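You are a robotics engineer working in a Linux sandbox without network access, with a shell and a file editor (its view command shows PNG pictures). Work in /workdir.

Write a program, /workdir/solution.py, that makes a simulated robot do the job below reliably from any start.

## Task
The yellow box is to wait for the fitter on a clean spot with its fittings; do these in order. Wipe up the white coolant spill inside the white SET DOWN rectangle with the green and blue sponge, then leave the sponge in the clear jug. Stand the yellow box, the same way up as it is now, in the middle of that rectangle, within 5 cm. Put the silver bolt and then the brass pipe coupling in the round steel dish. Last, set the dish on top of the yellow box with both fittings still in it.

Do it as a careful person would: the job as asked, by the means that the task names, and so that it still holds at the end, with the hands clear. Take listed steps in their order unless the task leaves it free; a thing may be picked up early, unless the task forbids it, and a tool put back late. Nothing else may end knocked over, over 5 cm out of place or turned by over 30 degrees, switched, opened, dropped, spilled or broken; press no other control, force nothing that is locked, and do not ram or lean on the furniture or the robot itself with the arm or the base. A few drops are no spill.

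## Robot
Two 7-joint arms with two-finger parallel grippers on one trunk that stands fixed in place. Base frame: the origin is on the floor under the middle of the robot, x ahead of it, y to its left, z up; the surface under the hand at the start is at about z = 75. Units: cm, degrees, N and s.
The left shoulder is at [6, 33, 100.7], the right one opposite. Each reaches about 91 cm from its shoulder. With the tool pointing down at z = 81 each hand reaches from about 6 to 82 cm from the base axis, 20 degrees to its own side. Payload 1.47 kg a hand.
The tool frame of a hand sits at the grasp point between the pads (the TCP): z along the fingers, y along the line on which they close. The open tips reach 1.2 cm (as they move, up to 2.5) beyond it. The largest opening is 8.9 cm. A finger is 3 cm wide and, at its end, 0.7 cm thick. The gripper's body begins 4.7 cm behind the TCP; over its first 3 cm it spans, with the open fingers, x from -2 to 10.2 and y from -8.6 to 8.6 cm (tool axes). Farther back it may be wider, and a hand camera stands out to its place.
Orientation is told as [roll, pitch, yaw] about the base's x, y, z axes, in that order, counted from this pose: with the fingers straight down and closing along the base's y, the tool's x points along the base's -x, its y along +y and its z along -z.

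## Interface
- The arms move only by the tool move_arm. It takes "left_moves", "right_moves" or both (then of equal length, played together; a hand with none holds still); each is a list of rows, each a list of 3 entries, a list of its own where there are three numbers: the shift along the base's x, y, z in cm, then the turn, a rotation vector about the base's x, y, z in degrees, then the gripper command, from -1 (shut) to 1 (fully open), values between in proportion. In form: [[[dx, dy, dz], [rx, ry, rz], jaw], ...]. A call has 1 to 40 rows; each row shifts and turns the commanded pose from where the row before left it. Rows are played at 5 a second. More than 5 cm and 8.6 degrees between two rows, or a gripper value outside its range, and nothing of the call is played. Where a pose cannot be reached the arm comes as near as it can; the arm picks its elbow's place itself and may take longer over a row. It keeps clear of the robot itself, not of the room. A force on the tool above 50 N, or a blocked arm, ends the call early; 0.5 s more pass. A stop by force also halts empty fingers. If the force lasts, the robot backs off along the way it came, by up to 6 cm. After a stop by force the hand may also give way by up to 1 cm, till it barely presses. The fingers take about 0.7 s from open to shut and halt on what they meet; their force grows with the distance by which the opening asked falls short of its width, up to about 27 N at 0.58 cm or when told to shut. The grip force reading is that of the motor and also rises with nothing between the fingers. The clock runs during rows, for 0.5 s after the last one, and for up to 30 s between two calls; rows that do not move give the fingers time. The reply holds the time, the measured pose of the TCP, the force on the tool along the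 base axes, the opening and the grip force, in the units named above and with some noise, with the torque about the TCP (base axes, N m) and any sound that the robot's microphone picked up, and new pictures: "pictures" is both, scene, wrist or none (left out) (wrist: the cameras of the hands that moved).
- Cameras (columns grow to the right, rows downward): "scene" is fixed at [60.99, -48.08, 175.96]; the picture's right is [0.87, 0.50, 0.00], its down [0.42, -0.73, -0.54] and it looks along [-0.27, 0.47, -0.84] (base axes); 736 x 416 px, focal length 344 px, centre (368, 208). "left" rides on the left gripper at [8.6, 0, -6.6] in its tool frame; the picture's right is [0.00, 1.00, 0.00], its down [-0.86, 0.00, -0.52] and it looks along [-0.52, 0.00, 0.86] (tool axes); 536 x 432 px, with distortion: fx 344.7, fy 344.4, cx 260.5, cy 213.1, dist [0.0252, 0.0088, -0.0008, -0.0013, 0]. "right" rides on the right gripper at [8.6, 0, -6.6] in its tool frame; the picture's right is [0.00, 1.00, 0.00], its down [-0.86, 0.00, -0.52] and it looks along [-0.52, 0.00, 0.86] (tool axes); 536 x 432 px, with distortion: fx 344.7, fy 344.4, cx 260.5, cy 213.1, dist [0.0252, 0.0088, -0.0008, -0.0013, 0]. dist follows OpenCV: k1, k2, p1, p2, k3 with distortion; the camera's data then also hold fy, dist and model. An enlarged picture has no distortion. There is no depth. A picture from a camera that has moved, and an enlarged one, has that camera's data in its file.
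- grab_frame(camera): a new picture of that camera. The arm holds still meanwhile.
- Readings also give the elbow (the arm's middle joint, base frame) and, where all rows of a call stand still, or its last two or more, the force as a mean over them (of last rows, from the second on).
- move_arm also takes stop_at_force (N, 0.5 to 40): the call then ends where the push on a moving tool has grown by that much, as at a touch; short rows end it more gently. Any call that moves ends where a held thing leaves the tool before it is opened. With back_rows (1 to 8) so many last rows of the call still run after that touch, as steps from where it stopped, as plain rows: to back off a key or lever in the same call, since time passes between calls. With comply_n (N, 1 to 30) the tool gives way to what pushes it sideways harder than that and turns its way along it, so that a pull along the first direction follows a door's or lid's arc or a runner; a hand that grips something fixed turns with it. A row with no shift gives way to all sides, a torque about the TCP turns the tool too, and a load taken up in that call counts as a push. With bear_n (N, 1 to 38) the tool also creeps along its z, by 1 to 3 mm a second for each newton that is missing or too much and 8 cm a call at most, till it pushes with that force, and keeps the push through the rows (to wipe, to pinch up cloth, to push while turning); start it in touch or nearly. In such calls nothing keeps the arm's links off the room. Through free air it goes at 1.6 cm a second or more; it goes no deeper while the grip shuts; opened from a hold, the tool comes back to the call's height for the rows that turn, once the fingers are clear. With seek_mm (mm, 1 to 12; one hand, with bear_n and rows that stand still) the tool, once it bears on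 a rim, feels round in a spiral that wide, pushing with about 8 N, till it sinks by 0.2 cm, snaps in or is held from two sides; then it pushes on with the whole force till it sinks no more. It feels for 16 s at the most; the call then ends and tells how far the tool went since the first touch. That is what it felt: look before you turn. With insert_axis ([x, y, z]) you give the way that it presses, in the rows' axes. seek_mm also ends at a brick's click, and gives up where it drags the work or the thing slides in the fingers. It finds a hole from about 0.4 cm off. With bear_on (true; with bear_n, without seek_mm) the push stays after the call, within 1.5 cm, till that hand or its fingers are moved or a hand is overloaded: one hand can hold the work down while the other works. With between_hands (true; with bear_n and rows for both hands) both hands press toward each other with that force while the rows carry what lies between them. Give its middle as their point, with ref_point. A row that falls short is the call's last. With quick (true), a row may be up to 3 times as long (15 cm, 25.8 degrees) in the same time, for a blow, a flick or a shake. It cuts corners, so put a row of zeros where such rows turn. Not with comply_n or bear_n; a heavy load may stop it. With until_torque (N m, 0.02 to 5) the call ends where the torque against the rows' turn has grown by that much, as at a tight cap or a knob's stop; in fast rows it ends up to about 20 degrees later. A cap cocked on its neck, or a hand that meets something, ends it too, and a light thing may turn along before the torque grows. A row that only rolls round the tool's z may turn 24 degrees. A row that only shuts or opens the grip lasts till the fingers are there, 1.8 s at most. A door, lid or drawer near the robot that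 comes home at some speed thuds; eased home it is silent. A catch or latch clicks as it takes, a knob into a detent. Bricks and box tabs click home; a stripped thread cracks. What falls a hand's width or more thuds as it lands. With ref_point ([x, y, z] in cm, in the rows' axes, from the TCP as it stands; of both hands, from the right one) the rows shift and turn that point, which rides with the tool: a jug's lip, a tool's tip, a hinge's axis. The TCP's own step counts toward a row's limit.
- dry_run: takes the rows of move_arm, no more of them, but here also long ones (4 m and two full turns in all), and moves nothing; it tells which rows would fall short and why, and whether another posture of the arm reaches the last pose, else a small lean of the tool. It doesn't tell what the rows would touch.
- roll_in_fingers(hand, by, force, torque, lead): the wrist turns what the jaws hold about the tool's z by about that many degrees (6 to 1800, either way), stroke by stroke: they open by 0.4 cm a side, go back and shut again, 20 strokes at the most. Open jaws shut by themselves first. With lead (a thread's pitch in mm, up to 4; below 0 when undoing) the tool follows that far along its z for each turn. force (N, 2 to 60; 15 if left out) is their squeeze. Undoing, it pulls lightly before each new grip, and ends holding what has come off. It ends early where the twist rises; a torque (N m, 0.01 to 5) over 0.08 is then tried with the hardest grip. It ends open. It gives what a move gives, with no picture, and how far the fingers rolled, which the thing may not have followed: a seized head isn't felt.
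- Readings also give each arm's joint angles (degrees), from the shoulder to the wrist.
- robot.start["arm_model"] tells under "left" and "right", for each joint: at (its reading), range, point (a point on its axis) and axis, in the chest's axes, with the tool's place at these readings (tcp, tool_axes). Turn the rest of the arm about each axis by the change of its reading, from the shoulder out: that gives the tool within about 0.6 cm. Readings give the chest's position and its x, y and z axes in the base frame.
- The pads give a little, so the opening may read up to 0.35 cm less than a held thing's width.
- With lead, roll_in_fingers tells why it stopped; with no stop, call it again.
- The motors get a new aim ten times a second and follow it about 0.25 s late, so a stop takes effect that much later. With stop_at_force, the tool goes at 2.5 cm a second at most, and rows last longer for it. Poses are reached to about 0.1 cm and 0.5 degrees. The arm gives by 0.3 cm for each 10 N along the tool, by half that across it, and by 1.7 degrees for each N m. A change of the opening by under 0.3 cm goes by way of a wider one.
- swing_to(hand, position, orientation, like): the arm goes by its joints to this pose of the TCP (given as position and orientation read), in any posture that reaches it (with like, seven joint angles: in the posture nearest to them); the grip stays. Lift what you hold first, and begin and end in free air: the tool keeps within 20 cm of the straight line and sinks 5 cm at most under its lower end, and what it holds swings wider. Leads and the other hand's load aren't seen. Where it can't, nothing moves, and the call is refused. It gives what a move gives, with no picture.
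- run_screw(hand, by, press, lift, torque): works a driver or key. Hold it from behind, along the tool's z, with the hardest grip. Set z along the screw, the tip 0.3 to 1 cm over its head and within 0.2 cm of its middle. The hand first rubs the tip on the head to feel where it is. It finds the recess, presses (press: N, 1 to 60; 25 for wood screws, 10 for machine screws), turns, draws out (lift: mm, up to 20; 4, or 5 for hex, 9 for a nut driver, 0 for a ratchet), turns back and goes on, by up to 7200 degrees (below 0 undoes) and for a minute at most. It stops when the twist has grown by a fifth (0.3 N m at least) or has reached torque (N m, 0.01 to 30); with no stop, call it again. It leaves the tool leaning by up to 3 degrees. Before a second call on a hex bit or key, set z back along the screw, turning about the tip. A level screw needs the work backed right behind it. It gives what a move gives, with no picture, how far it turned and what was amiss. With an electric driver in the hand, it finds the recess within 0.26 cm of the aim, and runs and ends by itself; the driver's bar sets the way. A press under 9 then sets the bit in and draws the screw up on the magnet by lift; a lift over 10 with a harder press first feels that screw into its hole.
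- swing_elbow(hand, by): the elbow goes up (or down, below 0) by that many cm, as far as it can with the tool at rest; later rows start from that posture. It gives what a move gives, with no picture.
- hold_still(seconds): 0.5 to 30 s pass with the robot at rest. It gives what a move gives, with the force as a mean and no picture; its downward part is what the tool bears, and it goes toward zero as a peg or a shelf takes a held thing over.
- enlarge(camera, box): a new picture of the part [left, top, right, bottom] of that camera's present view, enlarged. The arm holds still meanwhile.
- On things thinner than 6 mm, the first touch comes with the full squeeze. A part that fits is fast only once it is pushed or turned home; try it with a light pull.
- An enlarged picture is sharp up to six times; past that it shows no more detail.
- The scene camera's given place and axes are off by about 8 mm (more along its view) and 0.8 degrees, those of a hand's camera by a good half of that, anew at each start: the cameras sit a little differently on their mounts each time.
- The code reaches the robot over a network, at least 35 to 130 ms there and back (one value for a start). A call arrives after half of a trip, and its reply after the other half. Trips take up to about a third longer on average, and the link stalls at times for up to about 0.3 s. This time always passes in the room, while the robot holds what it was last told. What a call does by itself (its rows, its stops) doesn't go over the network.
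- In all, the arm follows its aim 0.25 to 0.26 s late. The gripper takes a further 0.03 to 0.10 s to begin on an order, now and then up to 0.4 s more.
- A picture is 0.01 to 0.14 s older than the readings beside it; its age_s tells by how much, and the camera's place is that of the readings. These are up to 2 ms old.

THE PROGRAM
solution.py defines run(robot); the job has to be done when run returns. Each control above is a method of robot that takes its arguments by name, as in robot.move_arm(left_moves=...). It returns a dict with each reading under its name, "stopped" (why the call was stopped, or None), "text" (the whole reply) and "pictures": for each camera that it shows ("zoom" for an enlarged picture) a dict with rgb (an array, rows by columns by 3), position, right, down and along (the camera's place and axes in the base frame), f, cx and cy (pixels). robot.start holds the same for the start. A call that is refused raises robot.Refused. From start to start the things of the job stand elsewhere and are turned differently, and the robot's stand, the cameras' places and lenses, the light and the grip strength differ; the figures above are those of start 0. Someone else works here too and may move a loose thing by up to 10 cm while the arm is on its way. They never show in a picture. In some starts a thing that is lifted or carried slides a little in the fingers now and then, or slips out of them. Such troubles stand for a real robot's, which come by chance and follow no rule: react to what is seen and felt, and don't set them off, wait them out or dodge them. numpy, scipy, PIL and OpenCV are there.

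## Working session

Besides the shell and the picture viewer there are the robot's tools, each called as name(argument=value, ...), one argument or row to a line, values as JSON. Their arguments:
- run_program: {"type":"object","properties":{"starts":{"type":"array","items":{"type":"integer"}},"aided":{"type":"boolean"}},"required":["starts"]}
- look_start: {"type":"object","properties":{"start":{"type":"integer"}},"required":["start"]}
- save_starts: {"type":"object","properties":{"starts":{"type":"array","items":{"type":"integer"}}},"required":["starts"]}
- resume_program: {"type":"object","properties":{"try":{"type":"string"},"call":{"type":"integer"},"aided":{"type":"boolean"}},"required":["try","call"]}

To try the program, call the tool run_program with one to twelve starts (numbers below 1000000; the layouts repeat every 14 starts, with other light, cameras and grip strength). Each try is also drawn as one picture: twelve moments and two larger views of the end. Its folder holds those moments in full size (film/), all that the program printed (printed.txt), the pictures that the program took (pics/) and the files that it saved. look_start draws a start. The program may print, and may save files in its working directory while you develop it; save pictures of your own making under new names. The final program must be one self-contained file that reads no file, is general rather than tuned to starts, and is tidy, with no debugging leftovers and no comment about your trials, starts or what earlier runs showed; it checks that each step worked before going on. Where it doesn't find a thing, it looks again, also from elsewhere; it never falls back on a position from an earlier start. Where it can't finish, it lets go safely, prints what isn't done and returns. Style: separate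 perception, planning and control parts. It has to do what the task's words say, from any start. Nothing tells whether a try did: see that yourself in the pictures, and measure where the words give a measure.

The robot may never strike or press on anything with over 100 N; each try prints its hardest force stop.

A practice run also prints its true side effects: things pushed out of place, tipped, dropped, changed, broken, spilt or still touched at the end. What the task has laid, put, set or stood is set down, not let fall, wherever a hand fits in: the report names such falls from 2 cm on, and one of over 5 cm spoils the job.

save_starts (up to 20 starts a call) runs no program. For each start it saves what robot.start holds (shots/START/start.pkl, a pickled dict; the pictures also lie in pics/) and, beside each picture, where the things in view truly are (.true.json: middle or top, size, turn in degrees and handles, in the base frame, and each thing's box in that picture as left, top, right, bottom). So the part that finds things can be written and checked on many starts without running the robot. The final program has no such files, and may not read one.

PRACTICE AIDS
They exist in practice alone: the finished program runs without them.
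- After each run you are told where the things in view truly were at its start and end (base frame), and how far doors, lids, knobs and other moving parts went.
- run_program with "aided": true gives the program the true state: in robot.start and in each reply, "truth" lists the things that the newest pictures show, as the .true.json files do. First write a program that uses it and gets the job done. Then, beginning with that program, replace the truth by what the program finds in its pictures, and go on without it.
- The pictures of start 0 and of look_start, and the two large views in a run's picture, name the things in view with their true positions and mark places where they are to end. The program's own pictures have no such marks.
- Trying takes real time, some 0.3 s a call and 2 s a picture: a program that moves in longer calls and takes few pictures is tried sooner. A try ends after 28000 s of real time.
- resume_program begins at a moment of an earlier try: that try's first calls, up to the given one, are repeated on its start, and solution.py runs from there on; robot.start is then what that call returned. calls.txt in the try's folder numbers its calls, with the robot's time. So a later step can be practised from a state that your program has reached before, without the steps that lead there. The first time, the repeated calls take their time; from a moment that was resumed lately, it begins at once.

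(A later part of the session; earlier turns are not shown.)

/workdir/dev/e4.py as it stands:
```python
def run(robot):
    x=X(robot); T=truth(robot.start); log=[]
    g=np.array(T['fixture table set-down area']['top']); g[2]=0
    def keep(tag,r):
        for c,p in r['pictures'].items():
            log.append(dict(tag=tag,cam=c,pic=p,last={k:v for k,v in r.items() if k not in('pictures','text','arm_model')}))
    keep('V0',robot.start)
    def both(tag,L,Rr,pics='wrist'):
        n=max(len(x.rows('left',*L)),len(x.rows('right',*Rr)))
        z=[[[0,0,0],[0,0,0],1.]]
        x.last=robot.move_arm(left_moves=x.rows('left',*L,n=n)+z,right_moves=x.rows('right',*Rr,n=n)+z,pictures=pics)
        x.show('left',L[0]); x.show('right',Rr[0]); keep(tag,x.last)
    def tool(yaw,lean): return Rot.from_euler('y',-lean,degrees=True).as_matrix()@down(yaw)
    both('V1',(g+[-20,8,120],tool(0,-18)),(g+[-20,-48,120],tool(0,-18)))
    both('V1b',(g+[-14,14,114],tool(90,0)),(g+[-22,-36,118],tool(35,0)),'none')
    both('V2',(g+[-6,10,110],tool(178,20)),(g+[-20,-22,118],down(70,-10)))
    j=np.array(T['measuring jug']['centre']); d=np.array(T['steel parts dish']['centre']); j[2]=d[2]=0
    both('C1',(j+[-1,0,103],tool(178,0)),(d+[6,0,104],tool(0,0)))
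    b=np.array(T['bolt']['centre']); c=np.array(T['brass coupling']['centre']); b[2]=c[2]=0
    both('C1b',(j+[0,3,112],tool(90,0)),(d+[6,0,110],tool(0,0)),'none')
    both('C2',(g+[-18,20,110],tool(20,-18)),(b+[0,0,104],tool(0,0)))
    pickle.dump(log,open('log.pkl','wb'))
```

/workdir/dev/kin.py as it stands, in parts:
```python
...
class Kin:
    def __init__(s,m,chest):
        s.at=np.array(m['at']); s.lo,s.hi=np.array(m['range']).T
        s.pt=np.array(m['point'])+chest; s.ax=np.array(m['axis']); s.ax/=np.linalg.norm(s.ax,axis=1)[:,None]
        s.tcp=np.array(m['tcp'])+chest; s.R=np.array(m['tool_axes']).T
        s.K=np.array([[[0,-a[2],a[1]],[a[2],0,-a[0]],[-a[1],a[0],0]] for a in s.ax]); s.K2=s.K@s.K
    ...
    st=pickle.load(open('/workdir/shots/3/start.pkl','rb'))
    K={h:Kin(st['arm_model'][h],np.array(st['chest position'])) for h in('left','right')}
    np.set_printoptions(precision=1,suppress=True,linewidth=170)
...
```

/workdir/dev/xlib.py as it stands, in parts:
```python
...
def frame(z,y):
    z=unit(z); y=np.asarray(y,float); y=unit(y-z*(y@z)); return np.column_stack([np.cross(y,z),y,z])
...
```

```bash
mkdir -p /workdir/src && cd /workdir/src && cat > 00_head.py <<'E'
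"""Clean the SET DOWN area, stand the yellow box on it and put the dish with its fittings on top.

The parts are, in order: the things' dimensions, geometry, perception, planning, control and the job.
Lengths are in cm, forces in N and angles in degrees, in the robot's base frame unless told otherwise.
"""
import itertools
from dataclasses import dataclass, field, replace

import cv2
import numpy as np
from scipy import ndimage, optimize
from scipy.spatial.transform import Rotation

# ======================================================================================================
# Dimensions
# ======================================================================================================

BENCH_Z = 75.0
AREA_SIZE = (21.6, 42.0)            # outside of the SET DOWN tape
TAPE_WIDTH = 1.0
SPONGE_SIZE = (9.6, 6.6, 3.2)
BOX_SIZE = (15.6, 25.0, 21.6)       # the open side is at its own -x
BOX_LIP_X = -6.3                    # free edge of the top sheet
BOX_MASS_X = 2.2                    # centre of mass
JUG_RIM_RADIUS, JUG_FOOT_RADIUS, JUG_HEIGHT, JUG_HANDLE_REACH = 5.9, 4.6, 14.5, 11.4
DISH_RIM_RADIUS, DISH_FLOOR_RADIUS, DISH_HEIGHT = 7.3, 5.7, 4.2
FITTING_SIZE = {"bolt": (5.8, 1.0, 1.7), "coupling": (5.2, 2.9, 2.7)}   # length, width to grip, height

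# The bench and its fixed equipment, as (low corner, high corner) from the middle of the SET DOWN area.
WORKTOP = ((-35.5, -79.0), (12.0, 37.0))
EQUIPMENT = {
    "fixtures": ((12.3, -60.0, 0.0), (45.0, 24.0, 11.0)),
    "control box": ((-5.0, 24.5, 0.0), (35.0, 38.0, 10.5)),
    "fence": ((-60.0, 43.0, -75.0), (60.0, 80.0, 150.0)),
    "machine": ((30.0, -110.0, 0.0), (90.0, 80.0, 150.0)),
}

HANDS = ("left", "right")
FULL_GAP = 8.88


class Setback(Exception):
    """A step didn't work out; it is worth looking again and repeating it."""


class GiveUp(Exception):
    """A step can't be done."""

E
cat > 10_geometry.py <<'E'

# ======================================================================================================
# Geometry
# ======================================================================================================

UP = np.array([0.0, 0.0, 1.0])
FINGERS_DOWN = np.diag([-1.0, 1.0, -1.0])


def turn(axis, angle):
    """Rotation matrix about one of the axes "x", "y" and "z"."""
    c, s = np.cos(np.radians(angle)), np.sin(np.radians(angle))
    return np.array({"x": [[1, 0, 0], [0, c, -s], [0, s, c]],
                     "y": [[c, 0, s], [0, 1, 0], [-s, 0, c]],
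                     "z": [[c, -s, 0], [s, c, 0], [0, 0, 1]]}[axis], float)


def direction(heading):
    """Level unit vector."""
    return turn("z", heading)[:, 0]


def heading_of(vector):
    return float(np.degrees(np.arctan2(vector[1], vector[0])))


def wrap(angle, period=360.0):
    return (angle + period / 2) % period - period / 2


def level_distance(a, b):
    return float(np.hypot(a[0] - b[0], a[1] - b[1]))


def tool_axes(heading, pitch=0.0, roll=0.0):
    """Tool pointing down with its camera looking along the heading; pitch raises the camera's side."""
    return turn("z", heading) @ FINGERS_DOWN @ turn("y", pitch) @ turn("x", roll)


@dataclass(frozen=True, eq=False)
class Pose:
    p: np.ndarray
    R: np.ndarray

    @staticmethod
    def upright(point, yaw=0.0):
        return Pose(np.array(point, float), turn("z", yaw))

    @property
    def yaw(self):
        return heading_of(self.R[:, 0])

    def __matmul__(self, other):
        return Pose(self.p + self.R @ other.p, self.R @ other.R)

    def inverse(self):
        return Pose(-self.R.T @ self.p, self.R.T)

    def to_world(self, points):
        return np.asarray(points, float) @ self.R.T + self.p

    def to_local(self, points):
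        return (np.asarray(points, float) - self.p) @ self.R

    def shifted(self, shift):
        return Pose(self.p + shift, self.R)

    def raised(self, height):
        return self.shifted(height * UP)

    def at_height(self, z):
        return self.raised(z - self.p[2])

    def backed(self, distance):
        """This tool pose, drawn back along the fingers."""
        return self.shifted(-distance * self.R[:, 2])


def leg(start, goal, step=4.5, long_way=False, turn_step=8.0):
    """Evenly spaced poses after start, up to goal; long_way rolls the other way round about the fingers."""
    normal = np.cross(start.R[:, 2], goal.R[:, 2])
    sine = np.linalg.norm(normal)
    swing = normal * np.arctan2(sine, start.R[:, 2] @ goal.R[:, 2]) / max(sine, 1e-9)
    roll = heading_of(((Rotation.from_rotvec(swing).as_matrix() @ start.R).T @ goal.R)[:, 0])
    if long_way:
        roll -= np.copysign(360.0, roll)
    count = max(np.linalg.norm(goal.p - start.p) / step,
                np.hypot(np.degrees(np.linalg.norm(swing)), roll) / turn_step)
    count = int(np.ceil(count - 1e-3))
    if count == 0:
        return []
    parts = np.arange(1, count + 1) / count
    swings = Rotation.from_rotvec(parts[:, None] * swing).as_matrix()
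    return [Pose(start.p + part * (goal.p - start.p), swung @ start.R @ turn("z", part * roll))
            for part, swung in zip(parts, swings)]


def polyline(corners, step=4.5):
    """Poses along straight legs through the corners, without the first."""
    return [pose for a, b in zip(corners, corners[1:]) for pose in leg(a, b, step)]


def cuboid_corners(size):
    """Corners of a cuboid that stands on its own origin."""
    return np.array(list(itertools.product((-0.5, 0.5), (-0.5, 0.5), (0.0, 1.0)))) * size

E
cat > /tmp/core_plan.py <<'E'

# ======================================================================================================
# Planning: the robot's shape, obstacles and paths
# ======================================================================================================

JOINT_MARGIN = 6.0
TURN_WEIGHT = 20.0      # cm that a radian counts for when solving for joints


def tip_reach(gap):
    """How far the fingertips stand out beyond the TCP."""
    return float(np.interp(gap, (0.0, 2.4, 4.5, 5.8, 7.5, FULL_GAP), (2.35, 2.5, 2.38, 2.15, 1.75, 1.2)))


def hand_balls(gap):
    """Balls (x, y, z, radius) in the tool frame that fill the hand."""
    tip, pad = tip_reach(gap), gap / 2
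    gaps = (0.0, 3.1, 5.8, FULL_GAP)
    link_y, link_z = np.interp(gap, gaps, (4.4, 5.9, 7.0, 7.9)), np.interp(gap, gaps, (-3.9, -4.5, -5.5, -6.9))
    half = [(x, pad + 0.35, tip - 0.35, 0.35) for x in (-1.2, 0.0, 1.2)]
    half += [(x, pad + 0.7, tip - back, 0.7) for x in (-0.9, 0.9) for back in (1.5, 3.0)]
    half += [(x, pad + 0.95, tip - 4.6, 0.7) for x in (-0.7, 0.7)]
    half += [(0.0, (pad + 0.95 + link_y) / 2, (tip - 4.6 + link_z) / 2, 0.8), (0.0, link_y, link_z, 0.8)]
    half += [(0.0, 2.9, -7.0, 2.4), (0.0, 2.0, -10.5, 3.2), (0.0, 1.2, -14.0, 3.9)]
    middle = [(0.0, 0.0, -7.0, 2.4), (0.0, 0.0, -19.0, 5.0), (0.0, 0.0, -24.5, 5.5),
              (-4.0, 0.0, -9.3, 2.1), (-4.0, 0.0, -11.0, 2.1), (9.2, 0.0, -8.2, 2.0), (5.5, 0.0, -10.8, 1.2)]
    return np.array(half + [(x, -y, z, r) for x, y, z, r in half] + middle)


class ArmModel:
    """Kinematics of one arm."""

    LINK_RADII = np.array([7.0, 7.0, 8.0, 6.5, 6.0, 6.0, 6.0, 5.5, 5.5, 6.0])

    def __init__(self, model, chest):
        self.rest = np.array(model["at"], float)
        self.low, self.high = np.array(model["range"], float).T
        self.points = chest.to_world(model["point"])
        self.axes = np.array(model["axis"], float) @ chest.R.T
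        self.axes /= np.linalg.norm(self.axes, axis=1, keepdims=True)
        self.tool = chest @ Pose(np.array(model["tcp"], float),
                                 Rotation.from_matrix(np.array(model["tool_axes"], float).T).as_matrix())
        self.cross = np.cross(np.eye(3), self.axes[:, None, :])
        self.shoulder = self.points[0]

    def forward(self, joints):
        """The tool's pose, and a point on and the axis of each joint."""
        angles = np.radians(joints - self.rest)[:, None, None]
        turns = np.eye(3) + np.sin(angles) * self.cross + (1 - np.cos(angles)) * (self.cross @ self.cross)
        R, shift = np.eye(3), np.zeros(3)
        points, axes = np.empty((7, 3)), np.empty((7, 3))
        for i in range(7):
            points[i], axes[i] = R @ self.points[i] + shift, R @ self.axes[i]
            R = R @ turns[i]
            shift = points[i] - R @ self.points[i]
        return Pose(shift, R) @ self.tool, points, axes

    def solve(self, joints, goal, rounds=8):
        """Joints that reach the goal with the least motion, as the robot's own choice does; or None."""
        for _ in range(rounds):
            tool, points, axes = self.forward(joints)
            twist = cv2.Rodrigues(goal.R @ tool.R.T)[0].ravel()
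            error = np.concatenate([goal.p - tool.p, TURN_WEIGHT * twist])
            if error @ error < 0.04:
                inside = np.all((joints > self.low + JOINT_MARGIN) & (joints < self.high - JOINT_MARGIN))
                return joints if inside else None
            lever = tool.p - points
            linear = axes[:, (1, 2, 0)] * lever[:, (2, 0, 1)] - axes[:, (2, 0, 1)] * lever[:, (1, 2, 0)]
            jacobian = np.vstack([linear.T, TURN_WEIGHT * axes.T])
            change = np.degrees(jacobian.T @ np.linalg.solve(jacobian @ jacobian.T + 2.0 * np.eye(6), error))
            joints = joints + change * min(1.0, 25.0 / np.abs(change).max())
        return None

    def follow(self, joints, poses):
        """The joints at each of the poses, or None where the arm can't keep to them in comfort."""
        track = []
        for pose in poses:
            after = self.solve(joints, pose)
            if after is None or np.abs(after - joints).max() > 35.0 or after[3] < min(32.0, joints[3]):
                return None
            joints = after
            track.append(joints)
        return track

    def balls(self, joints, tool_balls):
        """Balls in the base frame that fill the arm's links, and then the given ones of the tool frame."""
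        tool, points, axes = self.forward(joints)
        elbow, wrist = points[3], points[4]
        forearm = axes[4] * np.sign(axes[4] @ (elbow - wrist))
        links = [(self.shoulder + points[2]) / 2, points[2], elbow]
        links += [wrist + along * forearm for along in (30.0, 22.0, 14.0, 7.0)]
        links += [wrist + 3.0 * axes[5], wrist - 3.0 * axes[5], wrist]
        centres = np.vstack([links, tool.to_world(tool_balls[:, :3])])
        return np.column_stack([centres, np.concatenate([self.LINK_RADII, tool_balls[:, 3]])])


@dataclass(frozen=True, eq=False)
class Block:
    """A cuboid obstacle that stands on its pose's origin."""
    pose: Pose
    size: tuple

    def distance(self, points):
        half = np.array(self.size) / 2
        out = np.abs(self.pose.to_local(points) - half * UP) - half
        return np.linalg.norm(np.maximum(out, 0.0), axis=-1) + np.minimum(out.max(axis=-1), 0.0)


@dataclass(frozen=True, eq=False)
class Drum:
    """An upright cylindrical obstacle."""
    foot: np.ndarray
    radius: float
    height: float

    def distance(self, points):
        offset = points - self.foot
        side, top = np.hypot(offset[..., 0], offset[..., 1]) - self.radius, offset[..., 2] - self.height
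        return np.hypot(np.maximum(side, 0.0), np.maximum(top, 0.0)) + np.minimum(np.maximum(side, top), 0.0)


@dataclass(frozen=True, eq=False)
class Balls:
    """An obstacle made of balls, such as the other arm."""
    balls: np.ndarray

    def distance(self, points):
        apart = np.linalg.norm(points[..., None, :] - self.balls[:, :3], axis=-1)
        return (apart - self.balls[:, 3]).min(axis=-1)


def clearance(balls, obstacles):
    """The narrowest gap between the balls (..., n, 4) and the obstacles."""
    gaps = [(obstacle.distance(balls[..., :3]) - balls[..., 3]).min(axis=-1) for obstacle in obstacles]
    return np.min(gaps, axis=0)


@dataclass(frozen=True, eq=False)
class Course:
    """Where an arm will be after some poses, and the least room that it has on the way."""
    model: ArmModel
    pose: Pose
    joints: np.ndarray
    poses: tuple = ()
    room: float = np.inf

    def restarted(self):
        return replace(self, poses=(), room=np.inf)

    def along(self, poses, shape, obstacles, margin):
        """The course continued through the poses, or None. A tight start may be left, but not made tighter."""
        if not poses:
            return self
        track = self.model.follow(self.joints, poses)
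        if track is None:
            return None
        balls = np.array([self.model.balls(joints, shape) for joints in [self.joints] + track])
        links = balls[:, :len(ArmModel.LINK_RADII)]
        room = np.minimum(clearance(balls, obstacles), (links[..., 2] - links[..., 3]).min(axis=1) - BENCH_Z)
        if room[1:].min() < min(margin, room[0] - 0.2) or room[-1] < min(margin, room[0] + 0.5):
            return None
        return replace(self, pose=poses[-1], joints=track[-1], poses=self.poses + tuple(poses),
                       room=min(self.room, room[1:].min()))

    def straight(self, goal, shape, obstacles, margin=0.3, step=2.0):
        return self.along(leg(self.pose, goal, step), shape, obstacles, margin)

    def travel(self, goal, shape, obstacles, margin=2.0, step=4.5):
        """The course continued to the goal by the lowest free way up, across and down; or None."""
        if clearance(place_balls(goal, shape), obstacles) < margin:
            return None
        lowest = min(self.pose.p[2], goal.p[2])
        for height in [lowest] + [z for z in BENCH_Z + np.array([12.0, 22.0, 30.0, 38.0, 46.0]) if z > lowest + 2]:
            first = self.pose.at_height(max(height, self.pose.p[2]))
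            last = goal.at_height(max(height, goal.p[2]))
            for long_way in (False, True):
                poses = leg(self.pose, first, step) + leg(first, last, step, long_way) + leg(last, goal, step)
                course = self.along(poses, shape, obstacles, margin)
                if course:
                    return course
        return None


def place_balls(pose, balls):
    return np.column_stack([pose.to_world(balls[:, :3]), balls[:, 3]])

E
cp /tmp/core_plan.py 30_paths.py
cat > /workdir/dev/load.py <<'E'
import glob,sys,pickle,time
import numpy as np
np.set_printoptions(precision=2,suppress=True,linewidth=170)
for _f in sorted(glob.glob('/workdir/src/*.py')): exec(compile(open(_f).read(),_f,'exec'),globals())
def load_start(s): return pickle.load(open(f'/workdir/shots/{s}/start.pkl','rb'))
E
cat > /tmp/t.py <<'E'
exec(open('/workdir/dev/load.py').read())
import json
for s in range(14):
    st=load_start(s); T={}
    for c in ['scene','left','right']:
        for t in json.load(open(f'/workdir/shots/{s}/pics/000_{c}.true.json'))['things']: T[t['name']]=t
    g=np.array(T['fixture table set-down area']['top'])
    chest=Pose(np.array(st['chest position']),np.array(st['chest axes']).T)
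    obs=[Block(Pose.upright(g+[(a[0]+b[0])/2,(a[1]+b[1])/2,a[2]]),tuple(np.subtract(b,a))) for a,b in EQUIPMENT.values()]
    out=[]
    for h,views in (('left',[((-20,6,44),(35,18,0)),((-8,8,35),(180,20,0))]),('right',[((-20,-46,44),(-30,18,0)),((-20,-24,42),(-290,10,0)),((-14,-22,38),(-180,20,0))])):
        m=ArmModel(st['arm_model'][h],chest); c=Course(m,m.tool,m.rest)
        for p,a in views:
            t0=time.time(); n=c.restarted().travel(Pose(g+p,tool_axes(*a)),hand_balls(8.88),obs)
            out.append(f'{h[0]} {None if n is None else (len(n.poses),round(n.room),n.joints.round().astype(int).tolist())} {time.time()-t0:.2f}s'.replace(' ','')); c=n or c
    print(s,g[:2],*out)
E
python3 /tmp/t.py
```

```text
0 [61. 12.] l(5,9,[44,-6,-28,85,12,111,-125])0.00s l(19,11,[30,-14,-11,115,-10,59,23])0.01s r(5,31,[66,-14,-61,84,-2,117,-143])0.00s r(33,33,[47,-3,-12,85,-7,106,144])0.02s r(14,33,[55,-15,-17,111,-18,68,42])0.01s
1 [66. 12.] l(5,13,[25,6,-14,73,15,114,-130])0.00s l(19,14,[27,-4,-11,106,-7,59,19])0.01s r(5,29,[109,-18,-97,72,-7,119,-139])0.00s r(33,33,[155,-12,-113,75,-17,109,148])0.02s r(14,33,[147,13,-123,103,3,66,24])0.01s
2 [66. 22.] l(5,19,[37,4,-40,75,14,117,-143])0.00s l(19,22,[36,-9,-30,110,-7,58,8])0.01s r(5,32,[57,8,-59,73,17,118,-146])0.00s r(33,29,[79,44,-90,51,42,123,123])0.01s r(14,29,[110,30,-91,89,24,73,20])0.00s
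3 [66. 12.] l(5,10,[40,6,-31,72,17,114,-131])0.00s l(19,13,[44,-5,-27,106,-9,59,20])0.01s r(5,31,[56,15,-77,71,20,122,-165])0.00s r(33,24,[71,69,-136,68,68,140,89])0.02s r(14,22,[88,78,-132,97,76,110,-18])0.01s
4 [66. 17.] l(5,15,[36,5,-33,74,15,115,-137])0.00s l(19,18,[36,-7,-25,109,-8,58,14])0.01s r(5,31,[60,10,-71,73,18,119,-155])0.00s r(33,26,[79,58,-119,61,58,132,105])0.01s r(14,26,[102,61,-117,93,58,92,-5])0.00s
5 [61. 22.] l(5,21,[26,-8,-23,87,9,114,-139])0.00s l(19,22,[10,-17,-5,119,-3,58,6])0.01s r(5,31,[67,-10,-52,85,5,113,-133])0.00s r(33,33,[70,13,-32,68,2,110,148])0.01s r(14,33,[71,-2,-26,98,-16,71,49])0.00s
6 [61. 12.] l(5,11,[34,-6,-19,85,13,111,-126])0.00s l(19,12,[22,-13,-4,116,-8,59,21])0.01s r(5,30,[63,-13,-59,84,-1,117,-144])0.00s r(33,33,[46,-3,-11,85,-6,106,144])0.01s r(14,33,[53,-15,-16,111,-18,68,42])0.00s
7 [56. 12.] l(5,14,[5,-14,8,94,16,112,-128])0.00s l(19,14,[-20,-28,32,123,12,61,7])0.01s r(5,28,[73,-34,-51,93,-12,119,-126])0.00s r(33,31,[29,-11,8,94,-4,105,146])0.01s r(14,32,[42,-22,-3,118,-15,70,43])0.00s
8 [66. 17.] l(5,10,[63,8,-64,74,19,117,-140])0.00s l(19,15,[63,-10,-49,108,-14,59,18])0.01s r(5,32,[48,7,-54,73,15,119,-152])0.00s r(33,32,[82,22,-66,66,13,110,131])0.01s r(14,32,[93,-2,-56,97,-15,68,40])0.01s
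9 [66. 17.] l(5,18,[20,4,-15,74,14,115,-136])0.00s l(19,19,[20,-6,-9,109,-5,58,12])0.01s r(5,31,[61,12,-72,72,19,120,-156])0.00s r(33,26,[78,60,-122,61,61,133,104])0.01s r(14,25,[99,65,-120,92,63,96,-6])0.01s
10 [56. 22.] l(5,16,[39,-20,-29,96,4,114,-131])0.00s l(19,19,[8,-27,-3,127,-3,60,7])0.01s r(5,33,[40,-18,-25,95,6,113,-131])0.00s r(33,33,[32,3,18,78,-5,108,158])0.02s r(14,33,[33,-9,15,105,-13,71,51])0.01s
11 [61. 17.] l(5,17,[22,-7,-13,87,12,113,-133])0.00s l(19,18,[8,-16,3,118,-3,58,12])0.01s r(5,31,[66,-13,-56,86,2,115,-137])0.00s r(33,33,[58,4,-19,78,-4,107,148])0.01s r(14,33,[61,-9,-19,105,-17,69,46])0.01s
12 [66. 17.] l(6,16,[21,4,-16,74,14,115,-136])0.00s l(19,19,[20,-6,-10,109,-5,58,12])0.01s r(5,30,[59,10,-69,73,18,120,-155])0.00s r(33,27,[81,56,-116,61,55,129,106])0.01s r(14,27,[105,55,-113,94,53,87,-2])0.01s
13 [61. 17.] l(5,19,[15,-7,-7,87,12,113,-134])0.00s l(19,19,[0,-16,9,118,-1,58,10])0.01s r(5,31,[63,-12,-54,86,2,115,-138])0.00s r(33,33,[56,4,-18,78,-4,107,148])0.02s r(14,33,[60,-9,-18,105,-17,69,46])0.01s
```

```bash
cd /workdir/src && python3 - <<'E'
s=open('30_paths.py').read()
s=s.replace('''    def solve(self, joints, goal, rounds=8):
        """Joints that reach the goal with the least motion, as the robot's own choice does; or None."""
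''','''    def allows(self, joints):
        return bool(np.all((joints > self.low + JOINT_MARGIN) & (joints < self.high - JOINT_MARGIN)))

    def solve(self, joints, goal, rounds=8):
        """Joints that reach the goal with the least motion, as the robot's own choice does; or None."""
''')
s=s.replace('''                inside = np.all((joints > self.low + JOINT_MARGIN) & (joints < self.high - JOINT_MARGIN))
                return joints if inside else None
''','''                return joints
''')
s=s.replace('''            if after is None or np.abs(after - joints).max() > 35.0 or after[3] < min(32.0, joints[3]):
                return None
''','''            if after is None or not self.allows(after) or np.abs(after - joints).max() > 35.0:
                return None
            if after[3] < min(STRAIGHTEST_ELBOW, joints[3] - 0.5):
                return None
''')
s=s.replace('''    def follow(self, joints, poses):''','''    def posture(self, goal, wrist=(0.0, 70.0)):
        """Joints for the goal with the elbow up and joints five and six near the given angles; or None."""
        towards = heading_of(goal.backed(24.7).p - self.shoulder) * np.sign(self.axes[0, 2])
        joints = np.array([towards, 10.0, 0.0, 100.0, *wrist, 0.0])
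        joints[6] = heading_of((self.forward(joints)[0].R.T @ goal.R)[:, 0]) * np.sign(self.axes[6] @ self.tool.R[:, 2])
        joints = self.solve(joints, goal, rounds=40)
        if joints is None:
            return None
        joints[6] = wrap(joints[6])
        return joints if self.allows(joints) and joints[3] > STRAIGHTEST_ELBOW else None

    def follow(self, joints, poses):''')
s=s.replace('''JOINT_MARGIN = 6.0
''','''JOINT_MARGIN = 6.0
STRAIGHTEST_ELBOW = 32.0
''')
open('30_paths.py','w').write(s)
E
cat > 50_control.py <<'E'

# ======================================================================================================
# Control
# ======================================================================================================

STILL = ([0.0, 0.0, 0.0], [0.0, 0.0, 0.0])
MOST_ROWS = 40


class Arm:
    """One arm with its hand and camera. The newest readings are shared by both arms."""

    def __init__(self, robot, readings, hand):
        self.robot, self.readings, self.hand = robot, readings, hand
        chest = Pose(np.array(readings["chest position"], float), np.array(readings["chest axes"], float).T)
        self.model = ArmModel(robot.start["arm_model"][hand], chest)
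        self.aim = self.pose
        self.asked_gap = FULL_GAP

    def read(self, name):
        return np.array(self.readings[f"{self.hand}_{name}"], float)

    @property
    def pose(self):
        turned = Rotation.from_euler("xyz", self.read("orientation"), degrees=True).as_matrix()
        return Pose(self.read("position"), turned @ FINGERS_DOWN)

    @property
    def gap(self):
        return float(self.read("finger_gap"))

    @property
    def course(self):
        """An empty course that starts where the arm is."""
        return Course(self.model, self.aim, self.read("joint angles"))

    def note(self, reply):
        self.readings.update({name: value for name, value in reply.items() if name != "pictures"})
        return reply

    def play(self, poses, rest_rows=0, **options):
        """Go through the poses; tells why the robot stopped early, or None."""
        jaw = float(np.clip(2 * self.asked_gap / FULL_GAP - 1, -1.0, 1.0))
        rows = [[(b.p - a.p).tolist(), Rotation.from_matrix(b.R @ a.R.T).as_rotvec(degrees=True).tolist(), jaw]
                for a, b in zip([self.aim, *poses], poses)]
        rows += [[*STILL, jaw]] * rest_rows
        for first in range(0, len(rows), MOST_ROWS):
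            reply = self.note(self.robot.move_arm(**{f"{self.hand}_moves": rows[first:first + MOST_ROWS]}, **options))
            if reply["stopped"]:
                self.aim = self.pose
                return reply["stopped"]
        if poses:
            self.aim = poses[-1]
        if np.linalg.norm(self.pose.p - self.aim.p) > 1.5:
            self.aim = self.pose
            return "the arm fell short"
        return None

    def set_gap(self, gap):
        rows = 2 + int(abs(gap - self.gap) / 2.5)
        self.asked_gap = gap
        return self.play([], rest_rows=rows)

    def swing(self, goal, joints):
        """Go to the goal by the joints; tells why that didn't happen, or None."""
        angles = Rotation.from_matrix(goal.R @ FINGERS_DOWN.T).as_euler("xyz", degrees=True)
        try:
            reply = self.note(self.robot.swing_to(hand=self.hand, position=goal.p.tolist(),
                                                  orientation=angles.tolist(), like=joints.tolist()))
        except self.robot.Refused as refusal:
            return str(refusal)
        self.aim = self.pose if reply["stopped"] else goal
        return reply["stopped"]

E
cat > ../dev/spy.py <<'E'

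class Spy:
    """dev only: logs calls, pictures and the truth"""
    def __init__(s, robot):
        s._r=robot; s.start=robot.start; s.Refused=robot.Refused; s.log=[]; s.T={}; s.n=0; s.tag='start'; s.f=open('trace.txt','w'); s.keep(robot.start)
    def keep(s,r):
        for t in r.get('truth') or []:
            o=s.T.get(t['name']); k='centre' if 'centre' in t else 'top'
            if o is not None and np.linalg.norm(np.subtract(o[k],t[k]))>0.45 or (o is not None and abs(wrap(o.get('yaw',0)-t.get('yaw',0)))>4):
                s.f.write(f"      TRUTH {t['name']} {o[k]} -> {t[k]} yaw {t.get('yaw')} tilt {t.get('tilt')}\n")
            s.T[t['name']]=t
        for c,p in (r.get('pictures') or {}).items():
            p=dict(p); ok,buf=cv2.imencode('.png',p.pop('rgb')); p['png']=buf
            s.log.append(dict(tag=s.tag,n=s.n,cam=c,pic=p,T=dict(s.T),last={k:v for k,v in r.items() if k not in('pictures','text','arm_model','truth')}))
    def __getattr__(s,name):
        fn=getattr(s._r,name)
        def call(**k):
            s.n+=1
            try: r=fn(**k)
            except s.Refused as e:
                s.f.write(f'{s.n} {name} REFUSED {e}\n'); s.f.flush(); raise
            h=k.get('hand') or k.get('camera') or ('left' if 'left_moves' in k else 'right' if 'right_moves' in k else None)
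            o={a:(len(b) if a.endswith('moves') else np.round(b,0).tolist() if isinstance(b,list) else b) for a,b in k.items() if a not in('hand','position','orientation')}
            line=f"{s.n} t{r.get('t')} {name} {o}"
            for h in ([h] if h in HANDS else HANDS if name=='hold_still' else []):
                if h+'_position' in r and name not in('grab_frame','enlarge'): line+=f" {h[0]} p{r[h+'_position']} o{r[h+'_orientation']} F{r[h+'_force']} T{r[h+'_torque']} gap{r[h+'_finger_gap']} g{r[h+'_grasp_force']} q{np.round(r[h+'_joint angles']).astype(int).tolist()}".replace(', ',',')
            if r.get('stopped'): line+=' STOP '+str(r['stopped'])
            known=('t:','left_','right_','chest','left joints','right joints','stopped')
            extra=[l for l in r.get('text','').split('\n') if l and not l.startswith(known) and 'picture' not in l]
            if extra: line+=' | '+' | '.join(extra)[:300]
            s.f.write(line+'\n'); s.keep(r); s.f.flush()
            return r
        return call
    def save(s):
        import pickle; pickle.dump(s.log,open('log.pkl','wb'))
E
cat > ../dev/e5.py <<'E'
def run(robot):
    robot=Spy(robot); T=robot.T
    rd=dict(robot.start); L,R=[Arm(robot,rd,h) for h in HANDS]
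    g=np.array(T['fixture table set-down area']['top'])
    def view(arm,tag,p,*a):
        goal=Pose(np.array(p,float),tool_axes(*a)); q=arm.model.posture(goal)
        if q is None: print(tag,'no posture'); return
        why=arm.swing(goal,q)
        if why: print(tag,why)
        robot.tag=tag; r=robot.grab_frame(camera=arm.hand)
        e=np.array(r[arm.hand+'_position'])-goal.p
        if np.abs(e).max()>0.3 or np.abs(q-arm.read('joint angles')).max()>5: print(tag,'off',e.round(2),(q-arm.read('joint angles')).round())
    at=lambda n,z:np.array([*T[n]['centre'][:2],z])
    view(L,'L1',g+[-20,6,44],35,18)
    view(R,'R1',g+[-20,-46,44],-30,18)
    view(R,'R2',g+[-16,-26,38],-180,20)
    view(L,'L2',g+[-8,10,36],180,20)
    view(R,'Rd',at('steel parts dish',104)+[-5,0,0],180,0)
    j=at('measuring jug',105)
    view(L,'Lj1',j,180,0)
    view(L,'Lj2',j+[3,-6,5],100,5)
    view(R,'Rb',at('bolt',104)+[0,0,0],-120,0)
    robot.save()
E
cat > ../dev/mk.sh <<'E'
#!/bin/bash
# mk.sh [extra files]: builds solution.py
cd /workdir; cat src/*.py "$@" > solution.py; python3 -m py_compile solution.py && wc -l solution.py
E
chmod +x ../dev/mk.sh; ../dev/mk.sh dev/spy.py dev/e5.py
```

```text
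488 solution.py
```

run_program(
  starts=[101],
  aided=true,
)

```text
start 101: the program crashed; ended at 2 s after 2 calls; force stops 0; side effects: sponge was laid on the spill, not wiped over it; picture: runs/006_start101/film.png
truly, at the start (base frame, cm): sponge middle [50.3, 3.7, 76.6]; measuring jug middle [41.8, 24.0, 82.2], turned 132.0 degrees; yellow box middle [62.0, -32.8, 85.8], turned 0.0 degrees; fixture table set-down area top [66.0, 12.0, 75.0], turned 180.0 degrees; bolt middle [45.9, -13.3, 75.9], turned 125.0 degrees; steel parts dish middle [38.3, -28.3, 77.1], turned -116.0 degrees; brass coupling middle [35.6, 4.9, 76.4], turned 143.0 degrees
truly, at the end (base frame, cm): sponge middle [50.3, 3.7, 76.6]; measuring jug middle [41.8, 24.0, 82.2], turned 132.0 degrees; yellow box middle [62.0, -32.8, 85.8], turned 0.0 degrees; fixture table set-down area top [66.0, 12.0, 75.0], turned 180.0 degrees; bolt middle [45.9, -13.3, 75.9], turned 125.0 degrees; steel parts dish middle [38.3, -28.3, 77.1], turned -116.0 degrees; brass coupling middle [35.6, 4.9, 76.4], turned 143.0 degrees
Traceback (most recent call last):
  File "solution.py", line 479, in run
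    view(L,'L1',g+[-20,6,44],35,18)
    ~~~~^^^^^^^^^^^^^^^^^^^^^^^^^^^
  File "solution.py", line 476, in view
    e=np.array(r[arm.hand+'_position'])-goal.p
               ~^^^^^^^^^^^^^^^^^^^^^^
KeyError: 'left_position'
```

```bash
cd /workdir; sed -i "s/e=np.array(r\[arm.hand+'_position'\])-goal.p/e=arm.pose.p-goal.p; print(tag,'cam off',(goal.to_local(r['pictures'][arm.hand]['position'])).round(2))/" dev/e5.py; dev/mk.sh dev/spy.py dev/e5.py
```

```text
488 solution.py
```

run_program(
  starts=[101],
  aided=true,
)

```text
start 101: the program ran to its end; ended at 20 s after 16 calls; force stops 0; side effects: sponge was laid on the spill, not wiped over it; picture: runs/007_start101/film.png
truly, at the start (base frame, cm): sponge middle [50.3, 3.7, 76.6]; measuring jug middle [41.8, 24.0, 82.2], turned 132.0 degrees; yellow box middle [62.0, -32.8, 85.8], turned 0.0 degrees; fixture table set-down area top [66.0, 12.0, 75.0], turned 180.0 degrees; bolt middle [45.9, -13.3, 75.9], turned 125.0 degrees; steel parts dish middle [38.3, -28.3, 77.1], turned -116.0 degrees; brass coupling middle [35.6, 4.9, 76.4], turned 143.0 degrees
truly, at the end (base frame, cm): sponge middle [50.3, 3.7, 76.6]; measuring jug middle [41.8, 24.0, 82.2], turned 132.0 degrees; yellow box middle [62.0, -32.8, 85.8], turned 0.0 degrees; fixture table set-down area top [66.0, 12.0, 75.0], turned 180.0 degrees; bolt middle [45.9, -13.3, 75.9], turned 125.0 degrees; steel parts dish middle [38.3, -28.3, 77.1], turned -116.0 degrees; brass coupling middle [35.6, 4.9, 76.4], turned 143.0 degrees; outer green start button middle [62.5, 43.7, 81.8], slid to -0.0 (shut 0.0, open 0.4); plug gauge middle [80.5, -15.3, 80.2], turned -170.0 degrees; blue reset button middle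 [68.5, 43.7, 81.8], slid to -0.0 (shut 0.0, open 0.4)
truly, parts that move: outer green start button slides from 0 (shut) to 4 (open) mm: -0 at the start, -0 to -0 on the way, -0 at the end; blue reset button slides from 0 (shut) to 4 (open) mm: -0 at the start, -0 to -0 on the way, -0 at the end; red emergency stop slides from 0 (shut) to 8 (open) mm: 0 at the start, 0 to 0 on the way, 0 at the end; power switch turns from 0 (shut) to 90 (open) degrees: 90 at the start, 90 to 90 on the way, 90 at the end
L1 cam off [ 8.67 -0.02 -6.58]
R1 cam off [ 8.61  0.01 -6.72]
R1 off [ 0.03  0.03 -0.03] [-8. -0.  9.  0. -1. -0.  1.]
R2 cam off [ 8.69  0.01 -6.73]
L2 cam off [ 8.64  0.07 -6.52]
Rd cam off [ 8.62 -0.   -6.76]
Lj1 cam off [ 8.5   0.12 -6.67]
Lj2 cam off [ 8.72  0.06 -6.65]
Rb cam off [ 8.73 -0.03 -6.73]
```

```bash
cd /workdir; cat runs/007*/trace.txt | cut -c1-260
```

```text
1 t1.5 swing_to {'like': [12.0, 5.0, 1.0, 73.0, 14.0, 114.0, -129.0]} l p[45.99,18.02,119.01] o[0.0,18.1,35.1] F[-0.9,0.8,-0.9] T[-0.03,0.0,0.01] gap8.86 g0.1 q[12,6,0,73,14,114,-128]
2 tNone grab_frame {'camera': 'left'} | taken
3 t3.8 swing_to {'like': [-7.0, 5.0, 0.0, 72.0, 8.0, 119.0, -154.0]} r p[46.03,-33.97,118.97] o[0.0,18.1,-29.9] F[0.4,0.4,0.3] T[0.0,0.01,-0.01] gap8.88 g0.1 q[2,5,-9,72,9,119,-154]
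4 tNone grab_frame {'camera': 'right'} | taken
5 t8.3 swing_to {'like': [29.0, -14.0, -1.0, 111.0, -10.0, 65.0, 30.0]} r p[49.96,-14.0,113.0] o[0.0,20.0,180.0] F[0.0,-0.4,1.4] T[0.01,-0.03,-0.01] gap8.88 g0.2 q[25,-14,2,111,-9,65,30]
6 tNone grab_frame {'camera': 'right'} | taken
7 t12.1 swing_to {'like': [14.0, -5.0, -1.0, 106.0, -5.0, 60.0, 16.0]} l p[58.02,22.02,110.99] o[0.0,19.8,179.8] F[-0.2,0.6,-0.7] T[0.03,0.03,0.02] gap8.86 g0.0 q[12,-5,1,105,-5,60,15]
8 tNone grab_frame {'camera': 'left'} | taken
9 t13.7 swing_to {'like': [10.0, -40.0, 0.0, 139.0, 0.0, 81.0, 10.0]} r p[33.3,-28.33,103.99] o[-0.1,0.5,-179.8] F[-0.2,-0.6,-0.3] T[0.03,0.01,0.01] gap8.88 g0.0 q[9,-41,0,140,0,80,9]
10 tNone grab_frame {'camera': 'right'} | taken
11 t15.1 swing_to {'like': [14.0, -21.0, -0.0, 125.0, 0.0, 77.0, 14.0]} l p[41.82,23.95,105.0] o[-0.2,0.3,179.7] F[-0.3,0.1,0.4] T[0.06,-0.01,-0.01] gap8.86 g0.0 q[13,-22,1,125,0,77,14]
12 tNone grab_frame {'camera': 'left'} | taken
13 t17.5 swing_to {'like': [18.0, -14.0, 0.0, 111.0, 5.0, 81.0, -62.0]} l p[44.83,17.97,110.03] o[-0.1,5.0,100.0] F[-0.5,0.1,-0.2] T[0.01,0.0,0.02] gap8.86 g0.0 q[19,-14,0,110,4,81,-62]
14 tNone grab_frame {'camera': 'left'} | taken
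15 t19.5 swing_to {'like': [26.0, -7.0, 0.0, 112.0, -0.0, 74.0, -34.0]} r p[45.92,-13.26,103.99] o[0.2,-0.2,-119.9] F[0.2,0.8,-0.1] T[0.01,0.0,0.0] gap8.88 g0.0 q[25,-6,2,112,0,74,-34]
16 tNone grab_frame {'camera': 'right'} | taken
```

```bash
cd /workdir; sed -i "s/; print(tag,'cam off',.*$//; /'off',e.round/d" dev/e5.py; dev/mk.sh dev/spy.py dev/e5.py
```

```text
487 solution.py
```

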